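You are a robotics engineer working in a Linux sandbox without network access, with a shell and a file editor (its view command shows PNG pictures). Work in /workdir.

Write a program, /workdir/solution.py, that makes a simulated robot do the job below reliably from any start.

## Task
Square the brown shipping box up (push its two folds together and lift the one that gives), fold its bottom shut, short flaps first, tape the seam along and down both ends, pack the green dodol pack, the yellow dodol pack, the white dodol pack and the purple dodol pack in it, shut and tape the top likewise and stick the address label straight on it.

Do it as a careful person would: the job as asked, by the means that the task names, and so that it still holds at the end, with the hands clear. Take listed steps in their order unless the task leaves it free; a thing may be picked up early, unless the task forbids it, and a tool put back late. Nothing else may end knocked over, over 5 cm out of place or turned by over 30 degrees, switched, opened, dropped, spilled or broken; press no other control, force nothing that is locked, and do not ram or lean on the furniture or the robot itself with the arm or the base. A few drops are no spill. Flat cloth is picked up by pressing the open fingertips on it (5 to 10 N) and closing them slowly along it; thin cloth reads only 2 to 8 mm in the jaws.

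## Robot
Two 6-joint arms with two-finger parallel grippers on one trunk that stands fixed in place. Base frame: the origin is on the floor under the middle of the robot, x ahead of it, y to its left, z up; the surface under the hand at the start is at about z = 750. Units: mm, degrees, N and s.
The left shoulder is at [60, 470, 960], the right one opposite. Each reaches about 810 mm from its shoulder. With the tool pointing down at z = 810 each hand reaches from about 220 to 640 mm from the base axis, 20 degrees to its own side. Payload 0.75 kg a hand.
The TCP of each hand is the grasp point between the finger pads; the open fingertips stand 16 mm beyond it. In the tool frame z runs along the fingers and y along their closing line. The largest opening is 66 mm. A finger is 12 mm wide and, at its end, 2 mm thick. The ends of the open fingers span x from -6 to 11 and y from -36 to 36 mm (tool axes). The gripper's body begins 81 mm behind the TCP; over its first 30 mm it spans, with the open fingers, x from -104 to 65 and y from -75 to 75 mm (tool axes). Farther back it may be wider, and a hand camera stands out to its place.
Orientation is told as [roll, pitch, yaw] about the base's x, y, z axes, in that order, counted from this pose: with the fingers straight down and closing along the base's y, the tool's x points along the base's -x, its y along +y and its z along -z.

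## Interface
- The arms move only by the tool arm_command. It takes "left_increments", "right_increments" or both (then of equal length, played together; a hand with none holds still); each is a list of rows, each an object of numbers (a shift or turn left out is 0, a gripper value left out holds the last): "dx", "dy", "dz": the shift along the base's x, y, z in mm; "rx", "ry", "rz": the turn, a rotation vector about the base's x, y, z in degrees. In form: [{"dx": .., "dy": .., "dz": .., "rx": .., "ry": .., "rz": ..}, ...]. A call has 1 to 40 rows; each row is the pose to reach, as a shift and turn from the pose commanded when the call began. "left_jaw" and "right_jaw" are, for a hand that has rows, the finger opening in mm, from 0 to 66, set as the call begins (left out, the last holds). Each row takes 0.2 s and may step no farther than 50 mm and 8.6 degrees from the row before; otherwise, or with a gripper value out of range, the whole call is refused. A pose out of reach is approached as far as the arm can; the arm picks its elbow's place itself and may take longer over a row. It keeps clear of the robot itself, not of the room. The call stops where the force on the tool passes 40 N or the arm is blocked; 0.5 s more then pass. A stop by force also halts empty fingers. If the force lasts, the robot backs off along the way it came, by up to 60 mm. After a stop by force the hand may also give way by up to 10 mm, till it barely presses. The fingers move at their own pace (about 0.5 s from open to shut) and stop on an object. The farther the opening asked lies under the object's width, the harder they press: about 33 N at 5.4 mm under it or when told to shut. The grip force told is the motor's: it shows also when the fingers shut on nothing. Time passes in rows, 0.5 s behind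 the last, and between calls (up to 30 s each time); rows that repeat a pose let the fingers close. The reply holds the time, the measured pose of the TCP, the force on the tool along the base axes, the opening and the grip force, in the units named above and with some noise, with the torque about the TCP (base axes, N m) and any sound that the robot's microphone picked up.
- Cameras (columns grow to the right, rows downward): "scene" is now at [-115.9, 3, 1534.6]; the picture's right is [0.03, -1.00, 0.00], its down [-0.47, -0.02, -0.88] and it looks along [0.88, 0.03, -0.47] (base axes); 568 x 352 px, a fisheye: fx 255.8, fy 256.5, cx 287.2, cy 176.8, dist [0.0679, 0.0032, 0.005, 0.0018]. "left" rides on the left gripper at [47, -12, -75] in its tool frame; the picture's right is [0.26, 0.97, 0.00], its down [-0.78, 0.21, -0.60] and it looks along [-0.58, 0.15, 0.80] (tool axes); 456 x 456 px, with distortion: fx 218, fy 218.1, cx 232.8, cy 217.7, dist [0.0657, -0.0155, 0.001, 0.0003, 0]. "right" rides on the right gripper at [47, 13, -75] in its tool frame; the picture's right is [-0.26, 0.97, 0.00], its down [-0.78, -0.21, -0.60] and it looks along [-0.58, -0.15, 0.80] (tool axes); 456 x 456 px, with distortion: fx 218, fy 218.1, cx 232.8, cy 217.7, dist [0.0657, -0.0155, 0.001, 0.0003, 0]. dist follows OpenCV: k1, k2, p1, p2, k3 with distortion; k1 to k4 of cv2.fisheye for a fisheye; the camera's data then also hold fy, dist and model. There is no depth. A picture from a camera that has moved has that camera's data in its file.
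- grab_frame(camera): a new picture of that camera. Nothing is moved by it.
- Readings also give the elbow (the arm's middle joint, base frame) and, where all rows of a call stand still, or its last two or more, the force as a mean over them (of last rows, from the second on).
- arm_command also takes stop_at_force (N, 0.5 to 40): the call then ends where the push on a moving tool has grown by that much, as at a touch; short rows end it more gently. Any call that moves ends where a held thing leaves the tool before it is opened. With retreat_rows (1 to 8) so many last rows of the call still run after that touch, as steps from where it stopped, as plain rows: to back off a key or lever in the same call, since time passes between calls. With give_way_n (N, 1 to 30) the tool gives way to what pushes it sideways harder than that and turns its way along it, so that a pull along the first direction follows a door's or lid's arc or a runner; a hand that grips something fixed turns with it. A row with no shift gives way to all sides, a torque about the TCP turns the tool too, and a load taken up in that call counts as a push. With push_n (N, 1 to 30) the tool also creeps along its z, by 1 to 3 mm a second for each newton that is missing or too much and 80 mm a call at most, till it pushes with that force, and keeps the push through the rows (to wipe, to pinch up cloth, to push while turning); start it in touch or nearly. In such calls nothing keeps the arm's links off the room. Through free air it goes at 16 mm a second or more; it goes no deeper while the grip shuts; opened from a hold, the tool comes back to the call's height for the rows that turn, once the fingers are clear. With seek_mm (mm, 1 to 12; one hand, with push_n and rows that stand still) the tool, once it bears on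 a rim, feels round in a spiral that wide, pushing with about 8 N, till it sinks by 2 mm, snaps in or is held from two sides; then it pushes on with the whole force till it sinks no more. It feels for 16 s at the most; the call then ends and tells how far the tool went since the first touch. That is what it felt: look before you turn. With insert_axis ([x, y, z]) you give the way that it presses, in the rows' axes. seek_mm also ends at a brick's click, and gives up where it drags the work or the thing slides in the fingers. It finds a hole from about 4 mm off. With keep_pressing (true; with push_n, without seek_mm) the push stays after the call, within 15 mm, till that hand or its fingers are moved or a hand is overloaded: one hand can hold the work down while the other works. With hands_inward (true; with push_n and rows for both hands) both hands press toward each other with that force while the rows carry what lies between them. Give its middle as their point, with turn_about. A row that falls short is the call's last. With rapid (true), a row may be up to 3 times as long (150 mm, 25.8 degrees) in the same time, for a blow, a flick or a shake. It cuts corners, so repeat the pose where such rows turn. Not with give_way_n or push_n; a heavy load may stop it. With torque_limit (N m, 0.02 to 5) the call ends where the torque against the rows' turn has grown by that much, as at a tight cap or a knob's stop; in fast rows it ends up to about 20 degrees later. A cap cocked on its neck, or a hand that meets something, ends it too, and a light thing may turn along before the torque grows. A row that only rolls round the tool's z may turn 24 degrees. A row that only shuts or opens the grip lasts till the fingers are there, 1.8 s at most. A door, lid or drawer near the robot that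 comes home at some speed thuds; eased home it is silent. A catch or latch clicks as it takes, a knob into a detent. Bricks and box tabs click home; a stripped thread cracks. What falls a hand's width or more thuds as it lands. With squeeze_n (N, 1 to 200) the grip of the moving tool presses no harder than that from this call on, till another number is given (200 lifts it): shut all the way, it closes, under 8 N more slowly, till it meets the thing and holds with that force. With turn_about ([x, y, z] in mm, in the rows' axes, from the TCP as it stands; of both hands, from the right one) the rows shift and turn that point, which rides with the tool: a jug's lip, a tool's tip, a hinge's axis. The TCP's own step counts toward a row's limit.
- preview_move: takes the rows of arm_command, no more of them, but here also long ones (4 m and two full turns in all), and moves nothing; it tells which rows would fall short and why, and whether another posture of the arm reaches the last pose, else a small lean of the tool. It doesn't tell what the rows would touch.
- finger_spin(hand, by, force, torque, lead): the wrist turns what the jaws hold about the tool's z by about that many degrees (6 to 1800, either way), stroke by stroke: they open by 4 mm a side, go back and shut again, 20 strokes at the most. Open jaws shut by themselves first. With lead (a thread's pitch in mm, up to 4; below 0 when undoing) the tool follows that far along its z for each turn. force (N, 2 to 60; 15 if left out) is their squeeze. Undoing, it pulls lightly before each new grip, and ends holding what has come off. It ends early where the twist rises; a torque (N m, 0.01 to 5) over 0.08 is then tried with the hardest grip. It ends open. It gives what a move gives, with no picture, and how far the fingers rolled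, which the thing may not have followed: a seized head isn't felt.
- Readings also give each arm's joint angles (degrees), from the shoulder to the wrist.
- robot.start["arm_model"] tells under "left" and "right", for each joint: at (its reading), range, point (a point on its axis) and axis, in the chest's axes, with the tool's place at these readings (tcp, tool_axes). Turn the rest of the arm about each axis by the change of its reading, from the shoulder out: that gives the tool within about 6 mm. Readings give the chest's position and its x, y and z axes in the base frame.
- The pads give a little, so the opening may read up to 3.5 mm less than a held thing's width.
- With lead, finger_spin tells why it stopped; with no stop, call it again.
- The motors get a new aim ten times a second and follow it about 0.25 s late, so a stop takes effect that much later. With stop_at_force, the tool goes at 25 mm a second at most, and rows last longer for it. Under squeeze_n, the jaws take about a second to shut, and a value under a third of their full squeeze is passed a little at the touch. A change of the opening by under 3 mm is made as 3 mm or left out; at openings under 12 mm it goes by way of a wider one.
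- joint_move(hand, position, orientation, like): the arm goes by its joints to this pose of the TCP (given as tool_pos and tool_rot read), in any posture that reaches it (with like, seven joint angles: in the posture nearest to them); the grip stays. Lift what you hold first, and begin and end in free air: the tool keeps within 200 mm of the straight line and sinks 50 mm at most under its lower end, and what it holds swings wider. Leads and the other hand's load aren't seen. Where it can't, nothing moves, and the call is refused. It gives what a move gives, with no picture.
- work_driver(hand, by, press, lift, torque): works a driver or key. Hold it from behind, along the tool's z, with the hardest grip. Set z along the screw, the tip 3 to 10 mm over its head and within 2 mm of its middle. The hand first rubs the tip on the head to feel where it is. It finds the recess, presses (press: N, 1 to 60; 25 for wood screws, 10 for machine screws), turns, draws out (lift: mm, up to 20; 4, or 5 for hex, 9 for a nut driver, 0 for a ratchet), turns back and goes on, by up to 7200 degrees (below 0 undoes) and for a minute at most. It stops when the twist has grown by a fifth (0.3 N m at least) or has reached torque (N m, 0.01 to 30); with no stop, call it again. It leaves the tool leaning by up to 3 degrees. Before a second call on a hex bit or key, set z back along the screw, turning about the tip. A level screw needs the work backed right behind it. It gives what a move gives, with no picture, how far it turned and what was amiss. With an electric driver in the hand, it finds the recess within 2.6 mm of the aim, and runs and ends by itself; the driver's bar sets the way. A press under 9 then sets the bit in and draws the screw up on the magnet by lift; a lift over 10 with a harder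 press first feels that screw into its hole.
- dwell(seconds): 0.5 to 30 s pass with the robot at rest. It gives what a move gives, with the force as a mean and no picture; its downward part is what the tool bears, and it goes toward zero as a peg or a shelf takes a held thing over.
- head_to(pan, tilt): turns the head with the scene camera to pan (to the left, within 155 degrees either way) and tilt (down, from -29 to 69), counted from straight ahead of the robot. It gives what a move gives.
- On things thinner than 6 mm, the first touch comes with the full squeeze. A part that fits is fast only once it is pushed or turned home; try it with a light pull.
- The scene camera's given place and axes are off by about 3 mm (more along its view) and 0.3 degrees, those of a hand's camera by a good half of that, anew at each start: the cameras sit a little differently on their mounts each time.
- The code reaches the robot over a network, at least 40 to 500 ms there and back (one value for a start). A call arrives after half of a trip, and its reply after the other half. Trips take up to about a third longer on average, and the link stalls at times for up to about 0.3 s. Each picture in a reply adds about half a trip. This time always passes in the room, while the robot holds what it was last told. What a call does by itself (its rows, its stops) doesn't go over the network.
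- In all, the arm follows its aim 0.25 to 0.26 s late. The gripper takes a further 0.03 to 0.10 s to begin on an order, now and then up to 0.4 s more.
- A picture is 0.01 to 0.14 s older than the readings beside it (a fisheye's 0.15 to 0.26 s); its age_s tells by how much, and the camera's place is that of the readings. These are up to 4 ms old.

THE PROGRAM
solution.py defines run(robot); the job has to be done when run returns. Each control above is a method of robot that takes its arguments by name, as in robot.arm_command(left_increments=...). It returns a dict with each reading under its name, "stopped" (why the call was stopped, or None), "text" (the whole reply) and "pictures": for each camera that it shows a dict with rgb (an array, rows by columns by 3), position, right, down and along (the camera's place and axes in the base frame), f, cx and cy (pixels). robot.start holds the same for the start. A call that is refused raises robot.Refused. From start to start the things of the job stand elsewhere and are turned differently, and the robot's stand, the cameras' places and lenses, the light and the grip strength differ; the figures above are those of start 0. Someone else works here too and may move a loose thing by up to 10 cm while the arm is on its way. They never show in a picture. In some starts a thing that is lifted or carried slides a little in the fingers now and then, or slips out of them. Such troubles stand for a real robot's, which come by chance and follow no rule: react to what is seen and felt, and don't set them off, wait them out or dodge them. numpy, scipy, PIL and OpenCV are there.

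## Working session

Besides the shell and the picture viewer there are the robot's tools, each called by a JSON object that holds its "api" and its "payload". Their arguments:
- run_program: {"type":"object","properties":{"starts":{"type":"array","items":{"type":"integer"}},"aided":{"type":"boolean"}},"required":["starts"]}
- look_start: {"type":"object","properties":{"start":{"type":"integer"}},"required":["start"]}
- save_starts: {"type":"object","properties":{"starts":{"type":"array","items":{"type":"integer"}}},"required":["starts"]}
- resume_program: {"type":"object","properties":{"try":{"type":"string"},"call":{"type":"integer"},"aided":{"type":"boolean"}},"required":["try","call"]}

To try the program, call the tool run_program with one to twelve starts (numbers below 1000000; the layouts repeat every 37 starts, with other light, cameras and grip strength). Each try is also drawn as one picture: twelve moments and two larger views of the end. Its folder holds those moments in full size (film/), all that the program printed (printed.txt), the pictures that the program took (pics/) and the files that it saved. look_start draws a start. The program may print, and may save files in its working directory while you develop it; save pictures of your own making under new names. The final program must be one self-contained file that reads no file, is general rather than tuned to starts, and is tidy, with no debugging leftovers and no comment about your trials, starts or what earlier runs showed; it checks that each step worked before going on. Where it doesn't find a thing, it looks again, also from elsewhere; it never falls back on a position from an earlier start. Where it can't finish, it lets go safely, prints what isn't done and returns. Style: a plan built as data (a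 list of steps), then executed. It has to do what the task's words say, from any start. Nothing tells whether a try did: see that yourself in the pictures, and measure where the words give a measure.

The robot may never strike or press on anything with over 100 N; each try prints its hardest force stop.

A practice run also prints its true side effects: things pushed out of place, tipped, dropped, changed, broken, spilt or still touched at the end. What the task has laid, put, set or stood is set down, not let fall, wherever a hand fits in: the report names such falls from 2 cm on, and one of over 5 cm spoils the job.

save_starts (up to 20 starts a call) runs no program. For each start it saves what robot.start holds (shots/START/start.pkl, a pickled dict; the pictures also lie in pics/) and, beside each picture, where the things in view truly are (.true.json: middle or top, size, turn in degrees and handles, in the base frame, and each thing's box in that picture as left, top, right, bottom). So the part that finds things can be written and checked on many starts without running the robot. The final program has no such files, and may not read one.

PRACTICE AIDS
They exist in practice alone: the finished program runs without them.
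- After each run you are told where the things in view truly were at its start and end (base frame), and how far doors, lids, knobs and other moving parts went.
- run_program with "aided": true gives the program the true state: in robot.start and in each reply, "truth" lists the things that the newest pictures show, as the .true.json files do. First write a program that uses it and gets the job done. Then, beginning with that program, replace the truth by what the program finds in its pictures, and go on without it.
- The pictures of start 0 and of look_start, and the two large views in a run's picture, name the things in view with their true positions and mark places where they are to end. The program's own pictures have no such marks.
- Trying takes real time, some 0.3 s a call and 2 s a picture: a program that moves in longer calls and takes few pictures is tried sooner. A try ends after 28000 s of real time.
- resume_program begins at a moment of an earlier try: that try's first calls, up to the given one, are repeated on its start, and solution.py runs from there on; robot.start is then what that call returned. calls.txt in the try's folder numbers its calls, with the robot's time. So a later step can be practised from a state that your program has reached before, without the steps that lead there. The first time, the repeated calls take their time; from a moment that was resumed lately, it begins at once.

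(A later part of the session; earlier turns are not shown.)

```bash
cd /workdir && cat prog/00_head.py prog/10_geometry.py prog/20_shapes.py
```

```text
"""Squares a flat shipping box up, shuts and tapes its bottom, packs it, shuts and tapes its top and labels it."""

import contextlib
import functools
import itertools
import math
import re

import cv2
import numpy as np
from scipy.spatial.transform import Rotation


class Failed(Exception):
    """A step did not work."""


# ---------------------------------------------------------------- geometry (mm, degrees)

X, Y, UP = np.eye(3)
SIDE = {"left": 1.0, "right": -1.0}
OTHER = {"left": "right", "right": "left"}


def vec(*v):
    return np.array(v, float)


def norm(v):
    return math.sqrt(np.dot(v, v))


def unit(v):
    return np.asarray(v, float) / norm(v)


def sin(degrees):
    return math.sin(math.radians(degrees))


def cos(degrees):
    return math.cos(math.radians(degrees))


def atan(y, x):
    return math.degrees(math.atan2(y, x))


def acos(x):
    return math.degrees(math.acos(max(-1.0, min(1.0, x))))


def wrap(degrees, period=360.0):
    return (degrees + period / 2) % period - period / 2


def cross(a, b):
    return vec(a[1] * b[2] - a[2] * b[1], a[2] * b[0] - a[0] * b[2], a[0] * b[1] - a[1] * b[0])


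def from_rotvec(v):
    return cv2.Rodrigues(np.radians(np.asarray(v, float)))[0]


def rotvec(R):
    return np.degrees(cv2.Rodrigues(np.ascontiguousarray(R))[0].ravel())


def rot(axis, degrees):
    return from_rotvec(unit(axis) * degrees)


def pose(R=None, p=None):
    T = np.eye(4)
    if R is not None:
        T[:3, :3] = R
    if p is not None:
        T[:3, 3] = p
    return T


def level(x, y, z, yaw):
    return pose(rot(UP, yaw), (x, y, z))


def small_move(p):
    """The pose of three turns and three shifts."""
    return pose(from_rotvec(p[:3]), p[3:6])


def yaw_of(T):
    return atan(T[1, 0], T[0, 0])


def inv(T):
    return pose(T[:3, :3].T, -T[:3, :3].T @ T[:3, 3])


def apply(T, points):
    return np.asarray(points, float) @ T[:3, :3].T + T[:3, 3]


def shifted(T, d):
    return pose(T[:3, :3], T[:3, 3] + d)


def raised(T, height):
    return shifted(T, UP * height)


def backed(T, distance):
    return shifted(T, -distance * T[:3, 2])


def blend(A, B, t):
    R = from_rotvec(t * rotvec(B[:3, :3] @ A[:3, :3].T)) @ A[:3, :3]
    return pose(R, A[:3, 3] + t * (B[:3, 3] - A[:3, 3]))


def gap(A, B):
    """Distance and angle between two poses."""
    return norm(A[:3, 3] - B[:3, 3]), acos(((A[:3, :3] * B[:3, :3]).sum() - 1) / 2)


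def alike(A, B, distance, turn):
    """Whether two places on the bench are about the same, half turns aside."""
    return gap(A, B)[0] < distance and abs(wrap(yaw_of(A) - yaw_of(B), 180)) < turn


def lean(bearing, tilt):
    """The direction that leans from straight down toward a bearing."""
    return vec(cos(bearing) * sin(tilt), sin(bearing) * sin(tilt), -cos(tilt))


def tool_axes(along, closing):
    """Axes of a tool whose fingers point `along` and close as nearly as can be along `closing`."""
    z = unit(along)
    y = unit(closing - z * np.dot(closing, z))
    return np.column_stack([cross(y, z), y, z])


def touching(R, point, part):
    """The tool pose with axes R that has its point `part` on `point`."""
    return pose(R, point - R @ np.asarray(part, float))


def pushing(place):
    """A place on a path is a pose, or a pose and the force to push with there."""
    return place if isinstance(place, tuple) else (place, np.zeros(3))


def spaced(starts, paths, step, turn):
    """The paths of one or two hands cut into rows of pose and push that keep in step with each other."""
    rows, at = {h: [] for h in paths}, {h: pushing(place) for h, place in starts.items()}
    for i in range(max(map(len, paths.values()))):
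        to = {h: pushing(p[min(i, len(p) - 1)]) for h, p in paths.items()}
        n = math.ceil(max(max(*np.divide(gap(at[h][0], to[h][0]), (step, turn)), norm(at[h][1] - to[h][1]) / 3, 1)
                          for h in paths))
        for h in paths:
            rows[h] += [(blend(at[h][0], to[h][0], k / n), at[h][1] + k / n * (to[h][1] - at[h][1]))
                        for k in range(1, n + 1)]
        at = to
    return rows


def whole(path):
    """A path is a dict of named legs, each a list of places."""
    return [place for leg in path.values() for place in leg]


def along(path, step=30.0, turn=7.0):
    """Closely spaced poses of one path."""
    poses = [pushing(place)[0] for place in path]
    return [T for T, _ in spaced({0: poses[0]}, {0: poses}, step, turn)[0]]


# ---------------------------------------------------------------- arm kinematics

UPPER_ARM, UPPER_ARM_BEND, FOREARM, HAND_LENGTH = 305.9, 11.31, 300.0, 199.8
JOINT_LOW = vec(-175, -104, 22, -175, -105, -175)
JOINT_HIGH = vec(175, 70, 178, 175, 126, 175)
TOOL_DOWN = np.diag([-1.0, 1.0, -1.0])


def turn_zy(a, b):
    """A turn about z, then one about the turned y."""
    ca, sa, cb, sb = cos(a), sin(a), cos(b), sin(b)
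    return np.array([[ca * cb, -sa, ca * sb], [sa * cb, ca, sa * sb], [-sb, 0, cb]])


def joint_margin(q):
    return float(min((q - JOINT_LOW).min(), (JOINT_HIGH - q).min()))


class Chain:
    """The links and the six joints of an arm."""

    def __init__(self, hand):
        self.hand, self.sign, self.shoulder = hand, -SIDE[hand], vec(59.7, 470 * SIDE[hand], 960)

    def forward(self, q):
        """Tool pose, elbow and wrist."""
        s = self.sign
        elbow = self.shoulder + turn_zy(s * q[0], q[1] + UPPER_ARM_BEND)[:, 2] * UPPER_ARM
        R = turn_zy(s * q[0], q[1] + q[2])
        wrist = elbow + R[:, 2] * FOREARM
        R = R @ turn_zy(s * q[3], q[4]) @ turn_zy(s * q[5], 0)
        return pose(R, wrist + R[:, 2] * HAND_LENGTH), elbow, wrist

    def tool(self, q):
        return self.forward(q)[0]

    def postures(self, T):
        """Both wrist postures for a tool pose, within the joints' ranges or not; none if it is too far."""
        s, w = self.sign, T[:3, 3] - T[:3, 2] * HAND_LENGTH - self.shoulder
        d = norm(w)
        if not 60 < d < UPPER_ARM + FOREARM:
            return []
        swing = atan(w[1], w[0])
        q1 = acos(w[2] / d) - acos((UPPER_ARM ** 2 + d * d - FOREARM ** 2) / (2 * UPPER_ARM * d)) - UPPER_ARM_BEND
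        q2 = 180 - acos((UPPER_ARM ** 2 + FOREARM ** 2 - d * d) / (2 * UPPER_ARM * FOREARM)) + UPPER_ARM_BEND
        M = turn_zy(swing, q1 + q2).T @ T[:3, :3]
        a, b, c = atan(M[1, 2], M[0, 2]), acos(M[2, 2]), atan(M[2, 1], -M[2, 0])
        return [vec(s * swing, q1, q2, s * a, b, s * c),
                vec(s * swing, q1, q2, s * wrap(a + 180), -b, s * wrap(c + 180))]

    def nearest(self, T, like):
        return min(self.postures(T), key=lambda q: np.abs(wrap(q - like))[3:].sum(), default=None)

    def follow(self, poses, q, margin=1.5):
        """Joint angles along closely spaced poses from the posture q on; None where the arm cannot follow."""
        course = []
        for T in poses:
            last, q = q, self.nearest(T, q)
            if q is None or joint_margin(q) < margin or np.abs(q - last).max() > 45:
                return None
            course.append(q)
        return course

    def courses(self, path, margin=3.0):
        """The ways in which the joints can take the tool along a path, clear of their limits and a straight wrist."""
        if not all(self.postures(pushing(place)[0]) for place in path):
            return []
        poses = along(path)
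        courses = [self.follow(poses, q, margin) for q in self.postures(poses[0])]
        return [course for course in courses if course and min(abs(q[4]) for q in course) > margin + 2]

    def torques(self, q, load, push, tip):
        """What each joint bears (N m) with a held `load` (kg, middle) while the tool's point `tip` pushes."""
        T, elbow, wrist = self.forward(q)
        s, shoulder = self.sign, self.shoulder
        pitch, forearm = rot(UP, s * q[0])[:, 1], unit(wrist - elbow)
        axes = np.array([s * UP, pitch, pitch, s * forearm, rot(forearm, s * q[3]) @ pitch, s * T[:3, 2]])
        origins = np.array([shoulder, shoulder, elbow, wrist, wrist, wrist])
        torques, weight = np.zeros(6), -9.81 * UP
        for force, at, joints in ((0.8 * weight, shoulder + 0.75 * (elbow - shoulder), 2),
                                  (0.75 * weight, elbow + 0.55 * (wrist - elbow), 3),
                                  (0.9 * weight, apply(T, (-8, 0, -120)), 6),
                                  (load[0] * weight, apply(T, load[1]), 6), (-push, apply(T, tip), 6)):
            torques[:joints] += (axes[:joints] * np.cross((at - origins[:joints]) / 1000, force)).sum(1)
        return torques

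    def clearance(self, course, points, obstacles, needed=-math.inf):
        """How near the points of the hand, and the forearm, come to the obstacles; gives up once below `needed`."""
        least = math.inf
        for q in course:
            T, elbow, wrist = self.forward(q)
            least = min(least, obstacles.clearance(apply(T, points)),
                        obstacles.clearance(np.linspace(elbow, wrist, 12), 90) - 32)
            if least < needed:
                break
        return least


# ---------------------------------------------------------------- shapes of the things and of the robot

class Solids:
    """Blocks and cylinders (round about their own z), each with middle, axes, half sizes and colour."""

    def __init__(self, middles, axes, sizes, colours, rounds=None):
        self.middles, self.axes = np.reshape(middles, (-1, 3)), np.reshape(axes, (-1, 3, 3))
        self.sizes, self.colours = np.reshape(sizes, (-1, 3)), list(colours)
        self.rounds = np.zeros(len(self.colours), bool) if rounds is None else np.array(rounds, bool)

    def __add__(self, other):
        return Solids(np.r_[self.middles, other.middles], np.r_[self.axes, other.axes], np.r_[self.sizes, other.sizes],
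                      self.colours + other.colours, np.r_[self.rounds, other.rounds])

    def __getitem__(self, index):
        return Solids(self.middles[index], self.axes[index], self.sizes[index], np.array(self.colours)[index],
                      self.rounds[index])

    def at(self, T):
        return Solids(apply(T, self.middles), T[:3, :3] @ self.axes, self.sizes, self.colours, self.rounds)

    def grown(self, by):
        return Solids(self.middles, self.axes, self.sizes + by, self.colours, self.rounds)

    def place(self, index, local):
        """Points given as fractions of the half sizes of the solids `index`."""
        return self.middles[index] + np.einsum("nij,nj->ni", self.axes[index], local * self.sizes[index])

    def points(self, pitch=16.0):
        """Points all over the surfaces."""
        index, local = [], []
        for i, size in enumerate(self.sizes):
            grid = np.array(list(itertools.product(*(np.linspace(-1, 1, math.ceil(2 * s / pitch) + 1) for s in size))))
            grid = grid[np.abs(grid).max(1) == 1]
            if self.rounds[i]:
                grid[:, :2] /= np.maximum(np.hypot(grid[:, 0], grid[:, 1]), 1)[:, None]
            index += [i] * len(grid)
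            local.append(grid)
        return self.place(index, np.concatenate(local))

    def distance(self, points):
        """From each point to the nearest solid; below zero inside."""
        local = np.abs((points - self.middles[:, None]) @ self.axes)
        local[self.rounds, :, 0] = np.hypot(local[self.rounds, :, 0], local[self.rounds, :, 1])
        local[self.rounds, :, 1] = 0
        d = local - self.sizes[:, None]
        return (np.sqrt((np.maximum(d, 0) ** 2).sum(-1)) + np.minimum(d.max(-1), 0)).min(0, initial=np.inf)

    def clearance(self, points, enough=60.0):
        """The least distance of any of the points, counted up to `enough`."""
        low, high = points.min(0) - enough, points.max(0) + enough
        extent = np.einsum("pij,pj->pi", np.abs(self.axes), self.sizes)
        near = ((self.middles + extent > low) & (self.middles - extent < high)).all(1)
        return min(enough, self[near].distance(points).min()) if near.any() else enough

    def hits(self, origin, rays):
        """How far each ray goes till it meets each solid (rays by solids); infinite where it misses."""
        o = ((origin - self.middles)[:, None] @ self.axes)
        d = rays @ self.axes
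        d[np.abs(d) < 1e-9] = 1e-9
        a, b = (-self.sizes[:, None] - o) / d, (self.sizes[:, None] - o) / d
        near, far = np.minimum(a, b).max(-1), np.maximum(a, b).min(-1)
        for i in np.flatnonzero(self.rounds):
            slope, half = (d[i, :, :2] ** 2).sum(1), d[i, :, :2] @ o[i, 0, :2]
            root = half ** 2 - slope * (o[i, 0, :2] @ o[i, 0, :2] - self.sizes[i, 0] ** 2)
            near[i] = np.where(root > 0, np.maximum(near[i], (-half - np.sqrt(np.abs(root))) / slope), np.inf)
            far[i] = np.minimum(far[i], (-half + np.sqrt(np.abs(root))) / slope)
        return np.where((near <= far) & (near > 0), near, np.inf).T


def block(colour, low, high):
    return Solids(np.add(low, high) / 2, np.eye(3), np.subtract(high, low) / 2, [colour])


def cylinder(colour, x, y, radius, low, high):
    return Solids((x, y, (low + high) / 2), np.eye(3), (radius, radius, (high - low) / 2), [colour], [True])


def link(start, end, radius):
    axes = tool_axes(end - start, cross(end - start, vec(0.01, 0.02, 1)))
    return Solids((start + end) / 2, axes, (radius, radius, norm(end - start) / 2 + radius / 2), ["robot"], [True])


NOTHING = Solids([], [], [], [])
BENCH_Z, DECK_Z, DECK_EDGE = 750.0, 834.0, 180.0
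BENCH = block("bench", (220, -1500, 700), (1200, 900, BENCH_Z))
STAND = (block("deck", (-300, -620, 700), (DECK_EDGE, 620, DECK_Z)) + block("robot", (-300, -60, 700), (-190, 60, 1600))
         + cylinder("robot", 60, 470, 65, 800, 1000) + cylinder("robot", 60, -470, 65, 800, 1000))

# The hand, in the tool's frame. Its fingers taper to a thin tip.
TIP = vec(3.5, 0, 16)
HAND_BODY = (block("robot", (-30, -75, -105), (15, 75, -75)) + block("robot", (30, -34, -97), (65, 34, -68))
             + block("robot", (-104, -25, -140), (-40, 25, -81)) + block("robot", (-40, -35, -215), (35, 35, -105)))
HAND_BODY_POINTS = HAND_BODY.points()
FINGER_LEVELS = (16, 8, 0, -10, -20, -30, -42, -55, -68)
CAMERA_IN_TOOL = {hand: pose(tool_axes(vec(-0.58, 0.15 * s, 0.8), vec(-0.78, 0.21 * s, -0.6)), (47, -12.5 * s, -75))
                  for hand, s in SIDE.items()}


def finger_section(z):
    """Least x, greatest x and thickness of a finger at this z of the tool."""
    return (np.interp(-z, (-16, 52), (-4, -32)), np.interp(-z, (-16, 52), (11, 31)),
            np.interp(-z, (-16, 30, 55), (2, 20, 25)))


def hand_points(opening):
    fingers = [(x, s * (opening / 2 + y), z) for z in FINGER_LEVELS for low, high, thick in [finger_section(z)]
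               for x in np.linspace(low, high, 2 if z > 0 else 4) for y in (0, thick) for s in (-1, 1)]
    return np.r_[fingers, HAND_BODY_POINTS]


def hand_solids(opening):
    solids = HAND_BODY
    for outer, inner in zip(FINGER_LEVELS, FINGER_LEVELS[1:]):
        low, high, thick = finger_section(inner)
        solids = (solids + block("robot", (low, opening / 2, inner), (high, opening / 2 + thick, outer))
                  + block("robot", (low, -opening / 2 - thick, inner), (high, -opening / 2, outer)))
    return solids


# The box: four walls and eight flaps. Standing, its x runs along the seam, away from the robot.
LENGTH, WIDTH, BOARD, FLAP, SLOT = 220.0, 160.0, 3.5, 81.0, 3.0
RIGHT, NEAR, LEFT, FAR = range(4)
HALF_HEIGHT, OUTWARD = vec(48, 44, 48, 44), np.array([-Y, -X, Y, X])
OPEN, SHUT = np.zeros(4), np.full(4, 90.0)


def box_solids(square, lower, upper):
    """The box about its middle. `square` is 90 once it is squared up; a flap is at 0 in line with its wall."""
    across, outward = vec(-cos(square), sin(square), 0), vec(sin(square), cos(square), 0)
    normal = np.array([-Y, -outward, Y, outward])
    middle = np.array([-across * WIDTH, -X * LENGTH, across * WIDTH, X * LENGTH]) / 2 + normal * BOARD / 2
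    lengthwise, up = np.array([X, across, X, across]), np.tile(UP, (4, 1))
    half, thin = vec(LENGTH, WIDTH, LENGTH, WIDTH) / 2, np.full(4, BOARD / 2)
    middles, axes, sizes = [middle], [np.stack([lengthwise, up, normal], -1)], [np.c_[half, HALF_HEIGHT, thin]]
    for flaps, sign in ((lower, -1), (upper, 1)):
        t = np.radians(flaps)[:, None]
        out, face = sign * up * np.cos(t) - normal * np.sin(t), normal * np.cos(t) + sign * up * np.sin(t)
        middles.append(middle + sign * up * HALF_HEIGHT[:, None] + out * FLAP / 2 + (face - normal) * BOARD / 2)
        axes.append(np.stack([lengthwise, out, face], -1))
        sizes.append(np.c_[half - SLOT, np.full(4, FLAP / 2), thin])
    return Solids(np.concatenate(middles), np.concatenate(axes), np.concatenate(sizes), ["card"] * 12)


class Box:
    """The box's stance ("lying", "bottom up" or "upright"), its place on the bench and how it is folded.

    Lying, the x of its place runs from the left fold to the right one; standing, `flaps` are the upper ones.
    """

    def __init__(self, stance, place, square=90.0, flaps=OPEN):
        self.stance, self.place, self.square, self.flaps = stance, place, square, np.array(flaps, float)

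    def but(self, **changes):
        return Box(**dict(vars(self), **changes))

    def bent(self, change):
        return self.but(square=self.square + change[0], flaps=self.flaps + change[1:])

    def sprung(self, walls, angles):
        """The box with the flaps of these walls at any of these angles."""
        choices = [angles if wall in walls else [angle] for wall, angle in enumerate(self.flaps)]
        return [self.but(flaps=flaps) for flaps in itertools.product(*choices)]

    @property
    def looseness(self):
        """How far the walls and the upper flaps may have moved unseen."""
        walls = self.stance != "upright" and self.square > 5 and self.flaps.min() < 70
        return 0.01 + np.r_[5 * walls, 8 * (self.flaps < 70) * (self.stance != "lying")]

    @property
    def frame(self):
        """Its middle in the frame of its place."""
        if self.stance == "lying":
            return pose(np.column_stack([-X, UP, Y]), UP * (BOARD + WIDTH / 2 * sin(self.square)))
        return pose(None, UP * (HALF_HEIGHT[0] + (FLAP if self.stance == "bottom up" else 2)))

    @property
    def middle(self):
        return self.place @ self.frame

    @property
    def lid(self):
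        """The middle of the upper face, once that is shut."""
        return raised(self.middle, HALF_HEIGHT[0] + BOARD)

    def body(self):
        return box_solids(self.square, SHUT if self.stance == "upright" else OPEN, self.flaps)

    def shape(self):
        return self.body().at(self.frame)

    def solids(self):
        return self.body().at(self.middle)


# A pack, the feeder and the gun have their frames on the bench under their middles; x is along the long side of a
# pack, into the feeder from its label's side, and toward the gun's roller.
PACK_SIZE = vec(85, 48, 36)
PACK_TOP = block("", (-36, -18, 36), (36, 18, 36.1)).points(5)
PACK_COLOURS = ("green", "yellow", "white", "purple")
FEEDER = block("slate", (-45, -60, 0), (60, 60, 73.7)) + block("steel", (-58, -50, 70), (-45, 50, 74.4))
LABEL = block("white", (-45, -30, -0.2), (45, 30, 0.2))
LABEL_POINTS = LABEL.grown(vec(-6, -6, 0)).points(8)
LABEL_ON_FEEDER = pose(None, (-37, 0, 75))
GUN = (cylinder("red", 35.5, 8, 36, 5, 55) + cylinder("tape", 35.5, 8, 54.5, 5, 53)
       + block("red", (-153, -28.8, 11), (-22, -7.2, 47)) + cylinder("black", 141, -50, 11, 4, 55)
       + block("steel", (-38, -38, 0), (130, 0, 3)) + block("steel", (85, -38, 0), (130, -22, 53)))
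ROLLER = vec(141, -50, 29)
SHAPES = {colour: block(colour, PACK_SIZE * (-0.5, -0.5, 0), PACK_SIZE * (0.5, 0.5, 1)) for colour in PACK_COLOURS}
SHAPES.update(feeder=FEEDER + LABEL.at(LABEL_ON_FEEDER), gun=GUN, label=LABEL)
MASSES = dict(dict.fromkeys(PACK_COLOURS, 0.15), gun=0.4)
```

```bash
cd /workdir && cat prog/30_arms.py
```

```text
# ---------------------------------------------------------------- moving soft arms accurately

SAG = vec(1.0, 0.19, 0.10, 0.7, 0.4, 1.5)
FRICTION = vec(0.19, 0.62, 0.25, 0.24, 0.33, 0.30)
FRICTION_PER_LOAD = vec(0, 0.07, 0.11, 0, 0, 0)
ROW_KEYS = ("dx", "dy", "dz", "rx", "ry", "rz")
REST, WORKING = vec(-10, -15, 85, 0, 95, 0), vec(35, 20, 85, 0, 75, 35)
NO_LOAD = (0.0, np.zeros(3))
WIDE_OPEN = 66.0


class Arm(Chain):
    """One arm: its calibration, what it holds, what it was last told and the joint angles it truly has."""

    def __init__(self, hand, reply):
        super().__init__(hand)
        self.nominal, self.offsets, self.mount = Chain(hand), np.zeros(6), np.eye(4)
        self.holds, self.in_hand, self.held, self.load = None, np.eye(4), None, NO_LOAD
        self.push, self.tip = np.zeros(3), TIP
        self.heading, self.bias = np.zeros(6), np.zeros((2, 6))
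        self.read(reply)
        self.told, self.aim_q = self.read_T, self.q

    def read(self, reply):
        R = Rotation.from_euler("xyz", reply[self.hand + "_tool_rot"], degrees=True).as_matrix()
        self.read_T = pose(R @ TOOL_DOWN, reply[self.hand + "_tool_pos"])
        self.read_q = self.solve_reading(self.read_T, np.delete(np.array(reply[self.hand + "_joint angles"], float), 2))
        self.opening = reply[self.hand + "_gripper_width"]
        self.pinches = self.opening > 0.5 and reply[self.hand + "_finger_force"] > 4

    def solve_reading(self, T, joints):
        q = self.nominal.nearest(T, joints)
        return q if q is not None and np.abs(q - joints).max() < 1.5 else joints

    def adjust(self, offsets, shift, mount):
        """Sets the calibration. The readings are about right in the middle of the work space, but for `shift`."""
        self.aim_q = self.aim_q + offsets - self.offsets
        self.offsets, self.mount = offsets, mount
        drift = self.nominal.tool(WORKING + offsets)[:3, 3] - self.nominal.tool(WORKING)[:3, 3]
        self.shoulder = self.nominal.shoulder - drift + shift

    @property
    def q(self):
        return self.read_q + self.offsets

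    @property
    def T(self):
        return self.tool(self.q)

    @property
    def aim(self):
        return self.tool(self.aim_q)

    def solids(self, q=None):
        T, elbow, wrist = self.forward(self.q if q is None else q)
        return hand_solids(self.opening).at(T) + link(elbow, wrist, 32) + link(self.shoulder, elbow, 36)

    def points(self):
        """Points of the hand and of what it holds, in the tool's frame."""
        return np.r_[hand_points(self.opening), self.held.points() if self.held else np.zeros((0, 3))]

    def hold(self, name, in_hand=None):
        """Notes what the hand holds, if anything, and its pose in the tool's frame."""
        self.holds, self.in_hand, self.held, self.load = name, in_hand, None, NO_LOAD
        if name:
            self.held = SHAPES[name].at(in_hand)
            self.load = (MASSES.get(name, 0.0), self.held.middles[0])

    def best_path(self, paths, points, obstacles, needed):
        """The path that keeps best clear of obstacles, limits and a straight wrist, and its first posture; or None."""
        found = []
        for rank, path in enumerate(paths):
            for course in self.courses(whole(path)):
                ease = min(15, *map(joint_margin, course)) + min(20, *(abs(q[4]) for q in course))
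                found.append((ease - rank - np.abs(course[0] - self.aim_q).sum() / 50, path, course))
        best = (-math.inf, None)
        for ease, path, course in sorted(found, key=lambda option: -option[0]):
            if ease + 20 > best[0]:
                room = self.clearance(course, points, obstacles, needed)
                if room >= needed and ease + min(room, 20) > best[0]:
                    best = (ease + min(room, 20), (path, course[0]))
        return best[1]

    def order(self, q, push):
        """The pose to tell the robot so that the joints come to rest at q, sag and friction allowed for."""
        self.heading = np.clip(self.heading + 2.5 * (q - self.aim_q), -1, 1)
        self.aim_q, self.push = q, push
        torques = self.torques(q, self.load, push, self.tip)
        told = q - self.offsets - SAG * torques + self.heading * (FRICTION + FRICTION_PER_LOAD * np.abs(torques))
        told += (self.bias[0] * (1 - self.heading) + self.bias[1] * (1 + self.heading)) / 2
        return self.nominal.tool(np.clip(told, JOINT_LOW - (0, 0, 3, 0, 0, 0) + 0.5, JOINT_HIGH - 0.5))

    def ways_out(self, q, obstacles, margin):
        """Straight moves from a posture into free air that come no nearer to anything; the shortest first."""
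        T, points = self.tool(q), self.points()
        nearest = self.clearance([q], points, obstacles)
        found = [[]] if nearest >= margin else []
        home = unit((self.shoulder - T[:3, 3]) * (1, 1, 0))
        for back, up, homeward in ((0, 50, 0), (50, 0, 0), (0, 0, 60), (40, 60, 0), (0, 120, 0), (110, 0, 0),
                                   (0, 100, 70), (0, 200, 0), (0, 180, 140)):
            course = self.follow(along([T, shifted(backed(T, back), UP * up + home * homeward)], 15), q)
            if (course and self.clearance(course[-1:], points, obstacles) >= margin
                    and self.clearance(course, points, obstacles) >= min(nearest, margin) - 2):
                found.append(course)
        return found

    def free_course(self, goal, obstacles, margin):
        """Joint angles that lead to a posture clear of the obstacles, or None."""
        start, points, rng = self.aim_q, self.points(), np.random.default_rng(0)
        outs, ins = self.ways_out(start, obstacles, margin), self.ways_out(goal, obstacles, margin)
        pairs = sorted(itertools.product(range(len(outs)), range(len(ins))), key=sum)
        tries = [(i, j, None) for i, j in pairs[:12]] + [(i, j, REST) for i, j in pairs[:6]]
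        tries += [(i, j, None) for i, j in pairs[12:]]
        tries += [(*pairs[rng.integers(len(pairs))], (start + goal) / 2 + rng.normal((-10, -15, 0, 0, 0, 0), 25))
                  for _ in range(150 if pairs else 0)]
        for i, j, via in tries:
            if via is not None and joint_margin(via) < 3:
                continue
            stops = [([start] + outs[i])[-1]] + ([] if via is None else [via]) + [([goal] + ins[j])[-1]]
            middle = [q for a, b in zip(stops, stops[1:]) for q in joint_line(a, b)]
            if self.clearance(middle[1::2] + middle[::2], points, obstacles, margin - 1) >= margin - 1:
                return outs[i] + middle + ([goal] + ins[j])[-2::-1]
        return None


def joint_line(a, b):
    """Closely spaced joint angles from one posture to another."""
    turn = np.abs(b - a)
    steps = max(turn @ vec(11, 10, 8, 3.5, 3.5, 1.5) / 45, turn[3:].sum() / 9, 1)
    return list(np.linspace(a, b, math.ceil(steps) + 1)[1:])


class Body:
    """Both arms, moved in true coordinates."""

    def __init__(self, robot):
        self.robot, self.reply = robot, robot.start
        self.arms = {hand: Arm(hand, robot.start) for hand in SIDE}
        self.sounds = []

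    def __getitem__(self, hand):
        return self.arms[hand]

    def call(self, name, **arguments):
        try:
            self.reply = getattr(self.robot, name)(**arguments)
        except self.robot.Refused as refusal:
            raise Failed(f"the robot refused a move: {refusal}") from None
        for arm in self.arms.values():
            arm.read(self.reply)
        self.sounds += re.findall(r"\w+", " ".join(re.findall(r"heard:(.*)", self.reply["text"])))
        return self.reply["stopped"]

    def wait(self, seconds):
        for left in np.arange(seconds, 0, -30.0):
            self.call("dwell", seconds=min(left, 30))

    def send(self, told, jaws=None, **options):
        """Plays told poses. After a stop the arms take their place as their aim, and the move counts as failed."""
        rows = spaced({h: self[h].told for h in told}, told, 48, 8.3)
        for k in range(0, len(next(iter(rows.values()))), 40):
            arguments = dict(options, **{h + "_jaw": float(opening) for h, opening in (jaws or {}).items()})
            for hand, places in rows.items():
                A, poses = self[hand].told, [T for T, _ in places[k:k + 40]]
                arguments[hand + "_increments"] = [
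                    dict(zip(ROW_KEYS, map(float, np.r_[B[:3, 3] - A[:3, 3], rotvec(B[:3, :3] @ A[:3, :3].T)])))
                    for B in poses]
                self[hand].told = poses[-1]
            stopped = self.call("arm_command", **arguments)
            stopped = stopped or next(iter(re.findall(r"the arm would meet [^;]*|out of reach", self.reply["text"])[-1:]), None)
            if stopped:
                for hand in rows:
                    self.swing(hand, self[hand].q)
                raise Failed(f"a move was stopped: {stopped}")

    def go(self, paths, jaws=None, step=36.0, turn=7.0, hold=0, **options):
        """Moves one or both hands along straight lines through the given places."""
        rows = spaced({h: (self[h].aim, self[h].push) for h in paths}, paths, step, turn)
        rows = {h: places + places[-1:] * hold for h, places in rows.items()}
        solved = {h: self[h].follow([T for T, _ in places], self[h].aim_q, 1) for h, places in rows.items()}
        for hand, course in solved.items():
            if course is None:
                raise Failed(f"the {hand} hand cannot follow a path to {rows[hand][-1][0][:3, 3].round()}")
        self.send({h: [self[h].order(q, push) for q, (_, push) in zip(solved[h], rows[h])] for h in rows},
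                  jaws, **options)

    def play(self, paths, *legs, **options):
        """Moves one or both hands along these legs of their paths."""
        self.go({hand: [place for leg in legs for place in path[leg]] for hand, path in paths.items()}, **options)

    def play_till(self, paths, leg, sound, times=1):
        """Moves along a leg place by place, till a sound has been heard so many times."""
        before = len(self.sounds)
        for places in zip(*(path[leg] for path in paths.values())):
            if self.sounds[before:].count(sound) < times:
                self.go({hand: [place] for hand, place in zip(paths, places)}, step=4, turn=3)

    def arrived(self, tolerance):
        """Whether both hands, in touch with something, got where they were sent."""
        return all(gap(arm.T, arm.aim)[0] < tolerance for arm in self.arms.values())

    def grip(self, hand, opening, squeeze=200):
        self.send({hand: [self[hand].told] * 2}, {hand: opening}, squeeze_n=squeeze)
        return self[hand].opening

    def swing(self, hand, q):
        """Goes by the joints; this also makes the told pose known exactly."""
        arm = self[hand]
        arm.aim_q = arm.q
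        arm.told = arm.order(q, np.zeros(3))
        angles = Rotation.from_matrix(arm.told[:3, :3] @ TOOL_DOWN).as_euler("xyz", degrees=True)
        return self.call("joint_move", hand=hand, position=arm.told[:3, 3].tolist(), orientation=angles.tolist(),
                         like=np.insert(q, 2, 0).tolist())

    def travel(self, hand, goal, obstacles):
        """Takes a hand through free air to a posture."""
        arm, other = self[hand], self[OTHER[hand]]
        obstacles = obstacles + other.solids().grown(8) + (other.held.at(other.T) if other.held else NOTHING)
        for margin in (25, 12):
            course = arm.free_course(goal, obstacles, margin)
            if course:
                break
        else:
            raise Failed(f"no free way for the {hand} hand to {arm.tool(goal)[:3, 3].round()}")
        # Rows cannot lead through a straight wrist, so that part goes by the joints, a few steps at a time.
        straight = [min(abs(a[4]), abs(b[4])) < 9 or a[4] * b[4] < 0 for a, b in zip([arm.aim_q] + course, course)]
        for by_joints, part in itertools.groupby(zip(straight, course), key=lambda pair: pair[0]):
            part = [q for _, q in part]
            if not by_joints:
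                self.send({hand: [arm.order(q, np.zeros(3)) for q in part]})
            elif any(self.swing(hand, q) for q in part[::-4][::-1]):
                self.swing(hand, arm.q)
                raise Failed(f"the {hand} hand was stopped on its way")
        self.settle(hand)

    def settle(self, *hands):
        """After a move in free air: learns from what error remains, for the moves to come."""
        for hand in hands:
            arm = self[hand]
            if gap(arm.T, arm.aim)[0] > 14 or np.abs(arm.aim_q - arm.q).max() > 25:
                self.swing(hand, arm.q)
                raise Failed(f"the {hand} hand did not get to its place")
            arm.bias += 0.5 * np.clip(arm.aim_q - arm.q, -0.5, 0.5) * [arm.heading < -0.8, arm.heading > 0.8]
```

```bash
cd /workdir && cat prog/40_view.py
```

```text
# ---------------------------------------------------------------- pictures

BENCH_RGB = vec(95, 135, 168)
# Hue, its tolerance, and the ranges of saturation and brightness, once the bench's blue is made BENCH_RGB.
COLOURS = {"bench": (-127, 35, (0.2, 9), (25, 999)), "card": (60, 28, (0.1, 0.85), (35, 999)),
           "tape": (58, 18, (0.3, 9), (20, 999)), "red": (26, 18, (0.35, 9), (25, 999)),
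           "green": (148, 40, (0.25, 9), (25, 999)), "yellow": (86, 17, (0.26, 9), (45, 999)),
           "purple": (-56, 35, (0.25, 9), (25, 999)), "white": (0, 999, (-9, 0.26), (135, 999)),
           "slate": (0, 999, (-9, 0.27), (-99, 128)), "black": (0, 999, (-9, 0.3), (-99, 85)),
           "deck": (0, 999, (-9, 0.27), (-99, 165))}


def between(values, low, high, soft):
    return np.clip(np.minimum(values - low, high - values) / soft + 0.5, 0, 1)


def sample(image, pixels):
    """The image's values between its pixels."""
    flat = np.clip(pixels, -9, 9999).reshape(-1, 2).astype(np.float32)
    grid = np.resize(flat, (len(flat) // 1000 + 1, 1000, 2))
    values = cv2.remap(image, grid[..., 0], grid[..., 1], cv2.INTER_LINEAR, borderMode=cv2.BORDER_REPLICATE)
    return values.reshape((-1,) + image.shape[2:])[:len(flat)].reshape(pixels.shape[:-1] + image.shape[2:])


class View:
    """A picture with the lens and the pose (camera to base) it was taken with."""

    def __init__(self, picture, gains=np.ones(3)):
        axes = np.column_stack([picture["right"], picture["down"], picture["along"]])
        self.T = pose(Rotation.from_matrix(axes).as_matrix(), picture["position"])
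        self.f, self.c = vec(picture["f"], picture["fy"]), vec(picture["cx"], picture["cy"])
        self.dist, self.fisheye = np.asarray(picture["dist"], float), picture["model"] == "fisheye"
        rgb = cv2.GaussianBlur(np.asarray(picture["rgb"], np.float32), (0, 0), 0.6)
        blue = rgb[(rgb[..., 2] > 1.35 * rgb[..., 0]) & (rgb[..., 1] > 1.15 * rgb[..., 0]) & (rgb[..., 2] > 60)]
        self.gains = BENCH_RGB / np.median(blue, 0) if len(blue) > 6000 else gains
        self.rgb = rgb * self.gains.astype(np.float32)
        # What is overexposed has no colour of its own.
        burnt = np.clip((rgb.min(-1, keepdims=True) - 215) / 30, 0, 1)
        r, g, b = np.moveaxis(self.rgb * (1 - burnt) + 255 * burnt, -1, 0)
        self.brightness = (r + g + b) / 3
        self.hue = np.degrees(np.arctan2((r + g) / 2 - b, r - g))
        self.saturation = np.hypot((r + g) / 2 - b, r - g) / (self.brightness + 15)
        self.hidden = np.zeros(r.shape, np.float32)
        self.maps = {}

    @property
    def eye(self):
        return self.T[:3, 3]

    def likeness(self, colour):
        """For each pixel, from 0 to 1: does it have this colour?"""
        if colour not in self.maps:
            hue, tolerance, saturation, brightness = COLOURS[colour]
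            self.maps[colour] = (between(wrap(self.hue - hue), -tolerance, tolerance, 12)
                                 * between(self.saturation, *saturation, 0.12)
                                 * between(self.brightness, *brightness, 30))
        return self.maps[colour]

    def project(self, points):
        """Where points show; far outside the picture if they are behind the camera."""
        x, y, z = np.moveaxis(apply(inv(self.T), points), -1, 0)
        k = self.dist
        if self.fisheye:
            r = np.hypot(x, y) + 1e-9
            t = np.arctan2(r, z)
            s = t * (1 + k[0] * t ** 2 + k[1] * t ** 4 + k[2] * t ** 6 + k[3] * t ** 8) / r
            u, v = x * s, y * s
        else:
            x, y = x / np.maximum(z, 1e-3), y / np.maximum(z, 1e-3)
            r2 = np.minimum(x * x + y * y, 3.0)
            s = 1 + k[0] * r2 + k[1] * r2 ** 2 + k[4] * r2 ** 3
            u = x * s + 2 * k[2] * x * y + k[3] * (r2 + 2 * x * x)
            v = y * s + k[2] * (r2 + 2 * y * y) + 2 * k[3] * x * y
        return np.stack([u, v], -1) * self.f + self.c

    def rays(self, pixels):
        """Unit directions, in the base frame, that these pixels look along."""
        K = np.array([[self.f[0], 0, self.c[0]], [0, self.f[1], self.c[1]], [0, 0, 1]])
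        undistort = cv2.fisheye.undistortPoints if self.fisheye else cv2.undistortPoints
        xy = undistort(np.reshape(pixels, (-1, 1, 2)).astype(float), K, self.dist).reshape(-1, 2)
        d = np.c_[xy, np.ones(len(xy))] @ self.T[:3, :3].T
        return d / np.linalg.norm(d, axis=1, keepdims=True)

    def shows(self, pixels, border=3):
        """Whether these pixels are in the picture and free of the robot."""
        size = np.array(self.hidden.shape[::-1])
        return ((pixels >= border) & (pixels < size - 1 - border)).all(-1) & (sample(self.hidden, pixels) < 0.5)

    def covered(self, solids):
        """A coarse mask of the part of the picture that these solids cover."""
        rows, columns = self.hidden.shape
        grid = np.stack(np.meshgrid(np.arange(1.5, columns, 4), np.arange(1.5, rows, 4)), -1)
        mask = np.isfinite(solids.hits(self.eye, self.rays(grid))).any(1).reshape(grid.shape[:2])
        return cv2.resize(mask.astype(np.float32), (columns, rows), interpolation=cv2.INTER_LINEAR)


def tape_shows(view, lid, points):
    """Whether, at all these points in the lid's frame, a strip stands out from the card on both sides of it."""
    across = np.add.outer((0, -40, 40), range(-6, 7, 2))[..., None] * Y
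    pixels = view.project(apply(lid, points[:, None, None] + across))
    colours = np.ma.array(np.log(sample(view.rgb, pixels) + 5), mask=np.repeat(~view.shows(pixels)[..., None], 3, -1))
    strip, *flanks = np.moveaxis(np.ma.median(colours, axis=2), 1, 0)
    change = np.ma.array([strip - flank for flank in flanks])
    contrast = ((change - 0.6 * change.mean(-1, keepdims=True)) ** 2).sum(-1).min(0) ** 0.5
    return bool((contrast.filled(0) > 0.065).all())


def share_of(view, colour, points):
    """What part of these points, as far as they show, has this colour."""
    pixels = view.project(points)
    shown = view.shows(pixels)
    return sample(view.likeness(colour), pixels)[shown].sum() / max(shown.sum(), len(points) / 4)


def camera_pose(arm, eye, target, roll):
    """The tool pose whose camera stands at `eye` and has `target` in the part of its picture free of the fingers."""
    z = unit(target - eye)
    y = unit(cross(z, cross(unit(target - arm.shoulder + 150 * UP), z) + 0.3 * cross(UP, z)))
    R = np.column_stack([cross(y, z), y, z]) @ rot(UP, roll) @ rot(X, -20)
    return pose(R, eye) @ inv(CAMERA_IN_TOOL[arm.hand])


# ---------------------------------------------------------------- finding known shapes in pictures

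def search(view, solids, middle, radius, yaws, known, room):
    """Level poses near `middle` in which a thing explains the picture's colours, with their scores, the best first.

    `known` masks what other things cover.
    """
    points = solids.points(40)
    height, size = points[:, 2].mean(), np.linalg.norm(points - UP * points[:, 2].mean(), axis=1).max()
    pitch, ground = max(2.5, size / 32, radius / 140), "deck" if middle[2] > DECK_Z - 1 else "bench"

    def grid(half):
        steps = np.arange(-math.ceil(half / pitch), math.ceil(half / pitch) + 1) * pitch
        return np.stack(np.meshgrid(middle[0] + steps, middle[1] + steps, middle[2] + height, indexing="ij"), -1)[:, :, 0]

    plane, patch = grid(radius + 1.5 * size), grid(1.5 * size)
    pixels = view.project(plane)
    free = view.shows(pixels) * (1 - sample(known, pixels))
    colours = [colour for colour in dict.fromkeys(solids.colours) if colour in COLOURS]
    maps = {c: ((sample(view.likeness(c), pixels) - 0.35) * free).astype(np.float32) for c in colours + [ground]}
    scores = []
    for yaw in yaws:
        depth = solids.at(level(*middle, yaw)).hits(view.eye, (patch - view.eye).reshape(-1, 3))
        seen = np.where(np.isfinite(depth.min(1)), np.array(solids.colours)[depth.argmin(1)], "")
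        seen = seen.reshape(patch.shape[:2])
        inside = (seen != "").astype(np.float32)
        ring = cv2.dilate(inside, np.ones((7, 7))) - inside
        inside, ring = inside / inside.sum(), ring / ring.sum()
        scores.append(cv2.filter2D(maps[ground], -1, 0.4 * ring - inside) + sum(
            cv2.filter2D(maps[c], -1, inside * (seen == c) - 0.6 * ring / len(colours)) for c in colours))
    score, turn = np.max(scores, 0), np.argmax(scores, 0)
    allowed = np.linalg.norm(plane[..., :2] - middle[:2], axis=-1) <= radius
    allowed[allowed] = np.abs(room.distance(plane[allowed] - height * UP)) < 12
    found = []
    while allowed.any() and len(found) < 5:
        best = np.unravel_index(np.argmax(np.where(allowed, score, -9)), score.shape)
        found.append((score[best], level(*plane[best][:2], middle[2], yaws[turn[best]])))
        allowed &= np.linalg.norm(plane - plane[best], axis=-1) > size
    return found


def edge_samples(solids, view):
    """Places along all edges, a few pixels apart: which solid, where on it, and the way the edge runs."""
    index, local, run = [], [], []
    for i, size in enumerate(solids.sizes):
        pitch = max(2.0, norm(solids.middles[i] - view.eye) / view.f[0] * (2.0 if view.fisheye else 6.0))
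        lines = [(axis, np.insert(signs, axis, 0.0)) for axis in range(3)
                 for signs in itertools.product((-1.0, 1.0), repeat=2)]
        if solids.rounds[i]:
            eye = (view.eye - solids.middles[i]) @ solids.axes[i]
            grazing = [atan(eye[1], eye[0]) + s * acos(size[0] / math.hypot(eye[0], eye[1])) for s in (-1, 1)]
            lines = [(2, vec(cos(a), sin(a), 0)) for a in grazing]
            a = np.linspace(0, 2 * math.pi, math.ceil(2 * math.pi * size[0] / pitch), endpoint=False)
            for end in (-1, 1):
                local.append(np.c_[np.cos(a), np.sin(a), np.full(len(a), end)])
                run.append(np.c_[-np.sin(a), np.cos(a), 0 * a])
        for axis, centre in lines:
            count = int(2 * size[axis] / pitch)
            local.append(centre + np.outer((np.arange(count) + 0.5) / max(count, 1) * 2 - 1, np.eye(3)[axis]))
            run.append(np.tile(np.eye(3)[axis], (count, 1)))
        index += [i] * (sum(map(len, local)) - len(index))
    return np.array(index), np.concatenate(local), np.einsum("nij,nj->ni", solids.axes[index], np.concatenate(run))


def outline(view, solids, others):
    """The edge samples at which the picture should change colour, their outward normals and both colours."""
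    index, local, run = edge_samples(solids, view)
    points = solids.place(index, local)
    pixels = view.project(points)
    normals = (view.project(points + run) - pixels) @ ((0, -1), (1, 0))
    normals /= np.linalg.norm(normals, axis=1, keepdims=True) + 1e-9
    keep = view.shows(pixels + 3 * normals) & view.shows(pixels - 3 * normals)
    index, local, points, pixels, normals = (a[keep] for a in (index, local, points, pixels, normals))
    if not len(index):
        return index, local, pixels, normals, index, index
    scene = solids + others
    names = np.array(scene.colours + ["other"])
    depth = scene.hits(view.eye, view.rays(pixels + normals * vec(-2.5, -0.2, 0, 0.2, 2.5)[:, None, None]))
    depth = np.c_[depth, np.full(len(depth), 1e6)].reshape(5, len(index), -1)
    first = names[depth.argmin(-1)]
    own = np.array(solids.colours)[index]
    keep = ((first[0] == first[1]) & (first[3] == first[4]) & ((first[1] == own) != (first[3] == own))
            & (depth[2].min(-1) > np.linalg.norm(points - view.eye, axis=1) - 3))
    flipped = first[3] == own
    normals[flipped] *= -1
    return tuple(a[keep] for a in (index, local, pixels, normals, own, np.where(flipped, first[1], first[3])))


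def match_edges(view, pixels, normals, inner, outer, reach):
    """How far along each normal the expected change of colour lies, and how clear it is (0 where there is none)."""
    steps = np.arange(-reach - 3, reach + 3.1, 0.5)
    lines = pixels[:, None] + normals[:, None] * steps[:, None]
    rgb = sample(view.rgb, lines)
    slope = np.linalg.norm(rgb[:, 2:] - rgb[:, :-2], axis=-1)[:, 4:-4]
    inside, outside = np.zeros(lines.shape[:2]), np.zeros(lines.shape[:2])
    for own, beyond in set(zip(inner, outer)):
        if own in COLOURS and beyond != "robot":
            rows = (inner == own) & (outer == beyond)
            inside[rows] = sample(view.likeness(own), lines[rows])
            outside[rows] = sample(view.likeness(beyond), lines[rows]) if beyond in COLOURS else 0.5 - inside[rows] / 2
            if beyond in ("bench", "deck"):
                inside[rows] = np.maximum(inside[rows], 0.4 - outside[rows])
    fit = (inside[:, :-12] + inside[:, 2:-10]) * (outside[:, 10:-2] + outside[:, 12:]) / 4 * view.shows(lines[:, 6:-6])
    before, at, after = slope[:, :-2], slope[:, 1:-1], slope[:, 2:]
    clarity = fit * (at >= before) * (at > after) * at / (at + 12) * (at > 5)
    rows, best = np.arange(len(pixels)), (clarity * (1 - 0.4 * np.abs(steps[6:-6]) / reach)).argmax(1)
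    peak = (before - after)[rows, best] / np.minimum((before - 2 * at + after)[rows, best], -1e-6) / 4
    return steps[6:-6][best] + np.clip(peak, -0.25, 0.25), clarity[rows, best]


def fit_edges(views, model, guess, spread, others, reaches=(6, 3, 1.5), cameras=None, first=None):
    """Fits the numbers of `model` to the pictures; `cameras` may set the views' poses from them too.

    Gives the numbers and, for each view, how many edge samples it should show and how many of them fit.
    """
    numbers, spread = np.array(guess if first is None else first, float), np.array(spread, float)

    def build(numbers):
        if cameras:
            cameras(numbers)
        return model(numbers)

    for reach in reaches:
        solids, matches = build(numbers), []
        for view in views:
            index, local, pixels, normals, inner, outer = outline(view, solids, others)
            shift, clarity = match_edges(view, pixels, normals, inner, outer, reach)
            telling = np.isin(inner, list(COLOURS)) & np.isin(outer, list(COLOURS))
            matches.append((view, index, local, pixels + normals * shift[:, None], normals, clarity, telling))

        def misses(numbers):
            solids = build(numbers)
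            return [((view.project(solids.place(index, local)) - target) * normals).sum(1)
                    for view, index, local, target, normals, _, _ in matches]

        clarity = np.concatenate([match[5] for match in matches])
        miss = np.concatenate(misses(numbers))
        slopes = np.array([np.concatenate(misses(numbers + 0.05 * e)) - miss for e in np.eye(len(numbers))]).T / 0.05
        change = np.zeros(len(numbers))
        for scale in np.geomspace(reach, max(0.4, reach / 4), 6):
            weights = 4 * clarity * (clarity > 0.08) / (1 + ((miss + slopes @ change) / scale) ** 2) ** 1.5
            change = -np.linalg.solve(slopes.T * weights @ slopes + np.diag(spread ** -2.0),
                                      slopes.T @ (weights * miss) + (numbers - guess) / spread ** 2)
        numbers = numbers + change
    return numbers, np.array([(match[6].sum(), ((np.abs(miss) < 1) & (match[5] > 0.08) & match[6]).sum())
                              for match, miss in zip(matches, misses(numbers))])


def colour_match(view, solids, others):
    """What part of a thing, as far as it shows, has the colours that it should have."""
    inside = np.array(list(itertools.product((-0.7, -0.25, 0.25, 0.7), repeat=3)))
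    points = solids.place(np.arange(len(solids.sizes)).repeat(len(inside)), np.tile(inside, (len(solids.sizes), 1)))
    pixels, first = view.project(points), (solids + others).hits(view.eye, points - view.eye).argmin(1)
    seen = np.array(solids.colours + [""] * len(others.colours))[first]
    shown = view.shows(pixels) & np.isin(seen, list(COLOURS))
    return sum(sample(view.likeness(c), pixels)[shown & (seen == c)].sum() for c in set(seen[shown])) / max(shown.sum(), 8)


def slid(T, numbers):
    """A pose turned about the upright and shifted on the bench."""
    return pose(rot(UP, numbers[2]) @ T[:3, :3], T[:3, 3] + (numbers[0], numbers[1], 0))


def locate(views, shaped, loose, area, yaws, things, room):
    """How well and where a thing shows in the first view, refined in all of them; a score of 0 if it does not show.

    `shaped` gives its solids from the changes of its creases, which are as uncertain as `loose` says.
    """
    view, solids, found = views[0], shaped(0 * loose), [(0.0, None, None)]
    known, rough = view.covered(things), []
    for score, T in search(view, solids, *area, yaws, known, room):
        if score > 0.2:
            rough += search(view, solids, T[:3, 3], 25, yaw_of(T) + np.arange(-12, 13, 3), known, room)[:1]
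    for score, T in rough:
        stayed = norm(T[:3, 3] - area[0]) < 20
        if score > (0.65 if len(loose) and not stayed else 0.33):
            spread = np.r_[10, 10, 10, loose]
            numbers, counts = fit_edges(views, lambda p: shaped(p[3:]).at(slid(T, p)), 0 * spread, spread, things + room,
                                        (6, 6, 4, 2, 1.5) if len(loose) else (4, 2, 1.5) if view.fisheye else (9, 4, 2))
            expected, fitting = counts.sum(0)
            T, change = slid(T, numbers), numbers[3:]
            needed = 0.4 if not len(loose) else 0.5 if stayed else 0.62
            if fitting >= max(12, needed * expected) and (stayed or colour_match(view, shaped(change).at(T), things) > 0.45):
                found.append((score + fitting / expected, T, change))
    return max(found, key=lambda option: option[0])
```

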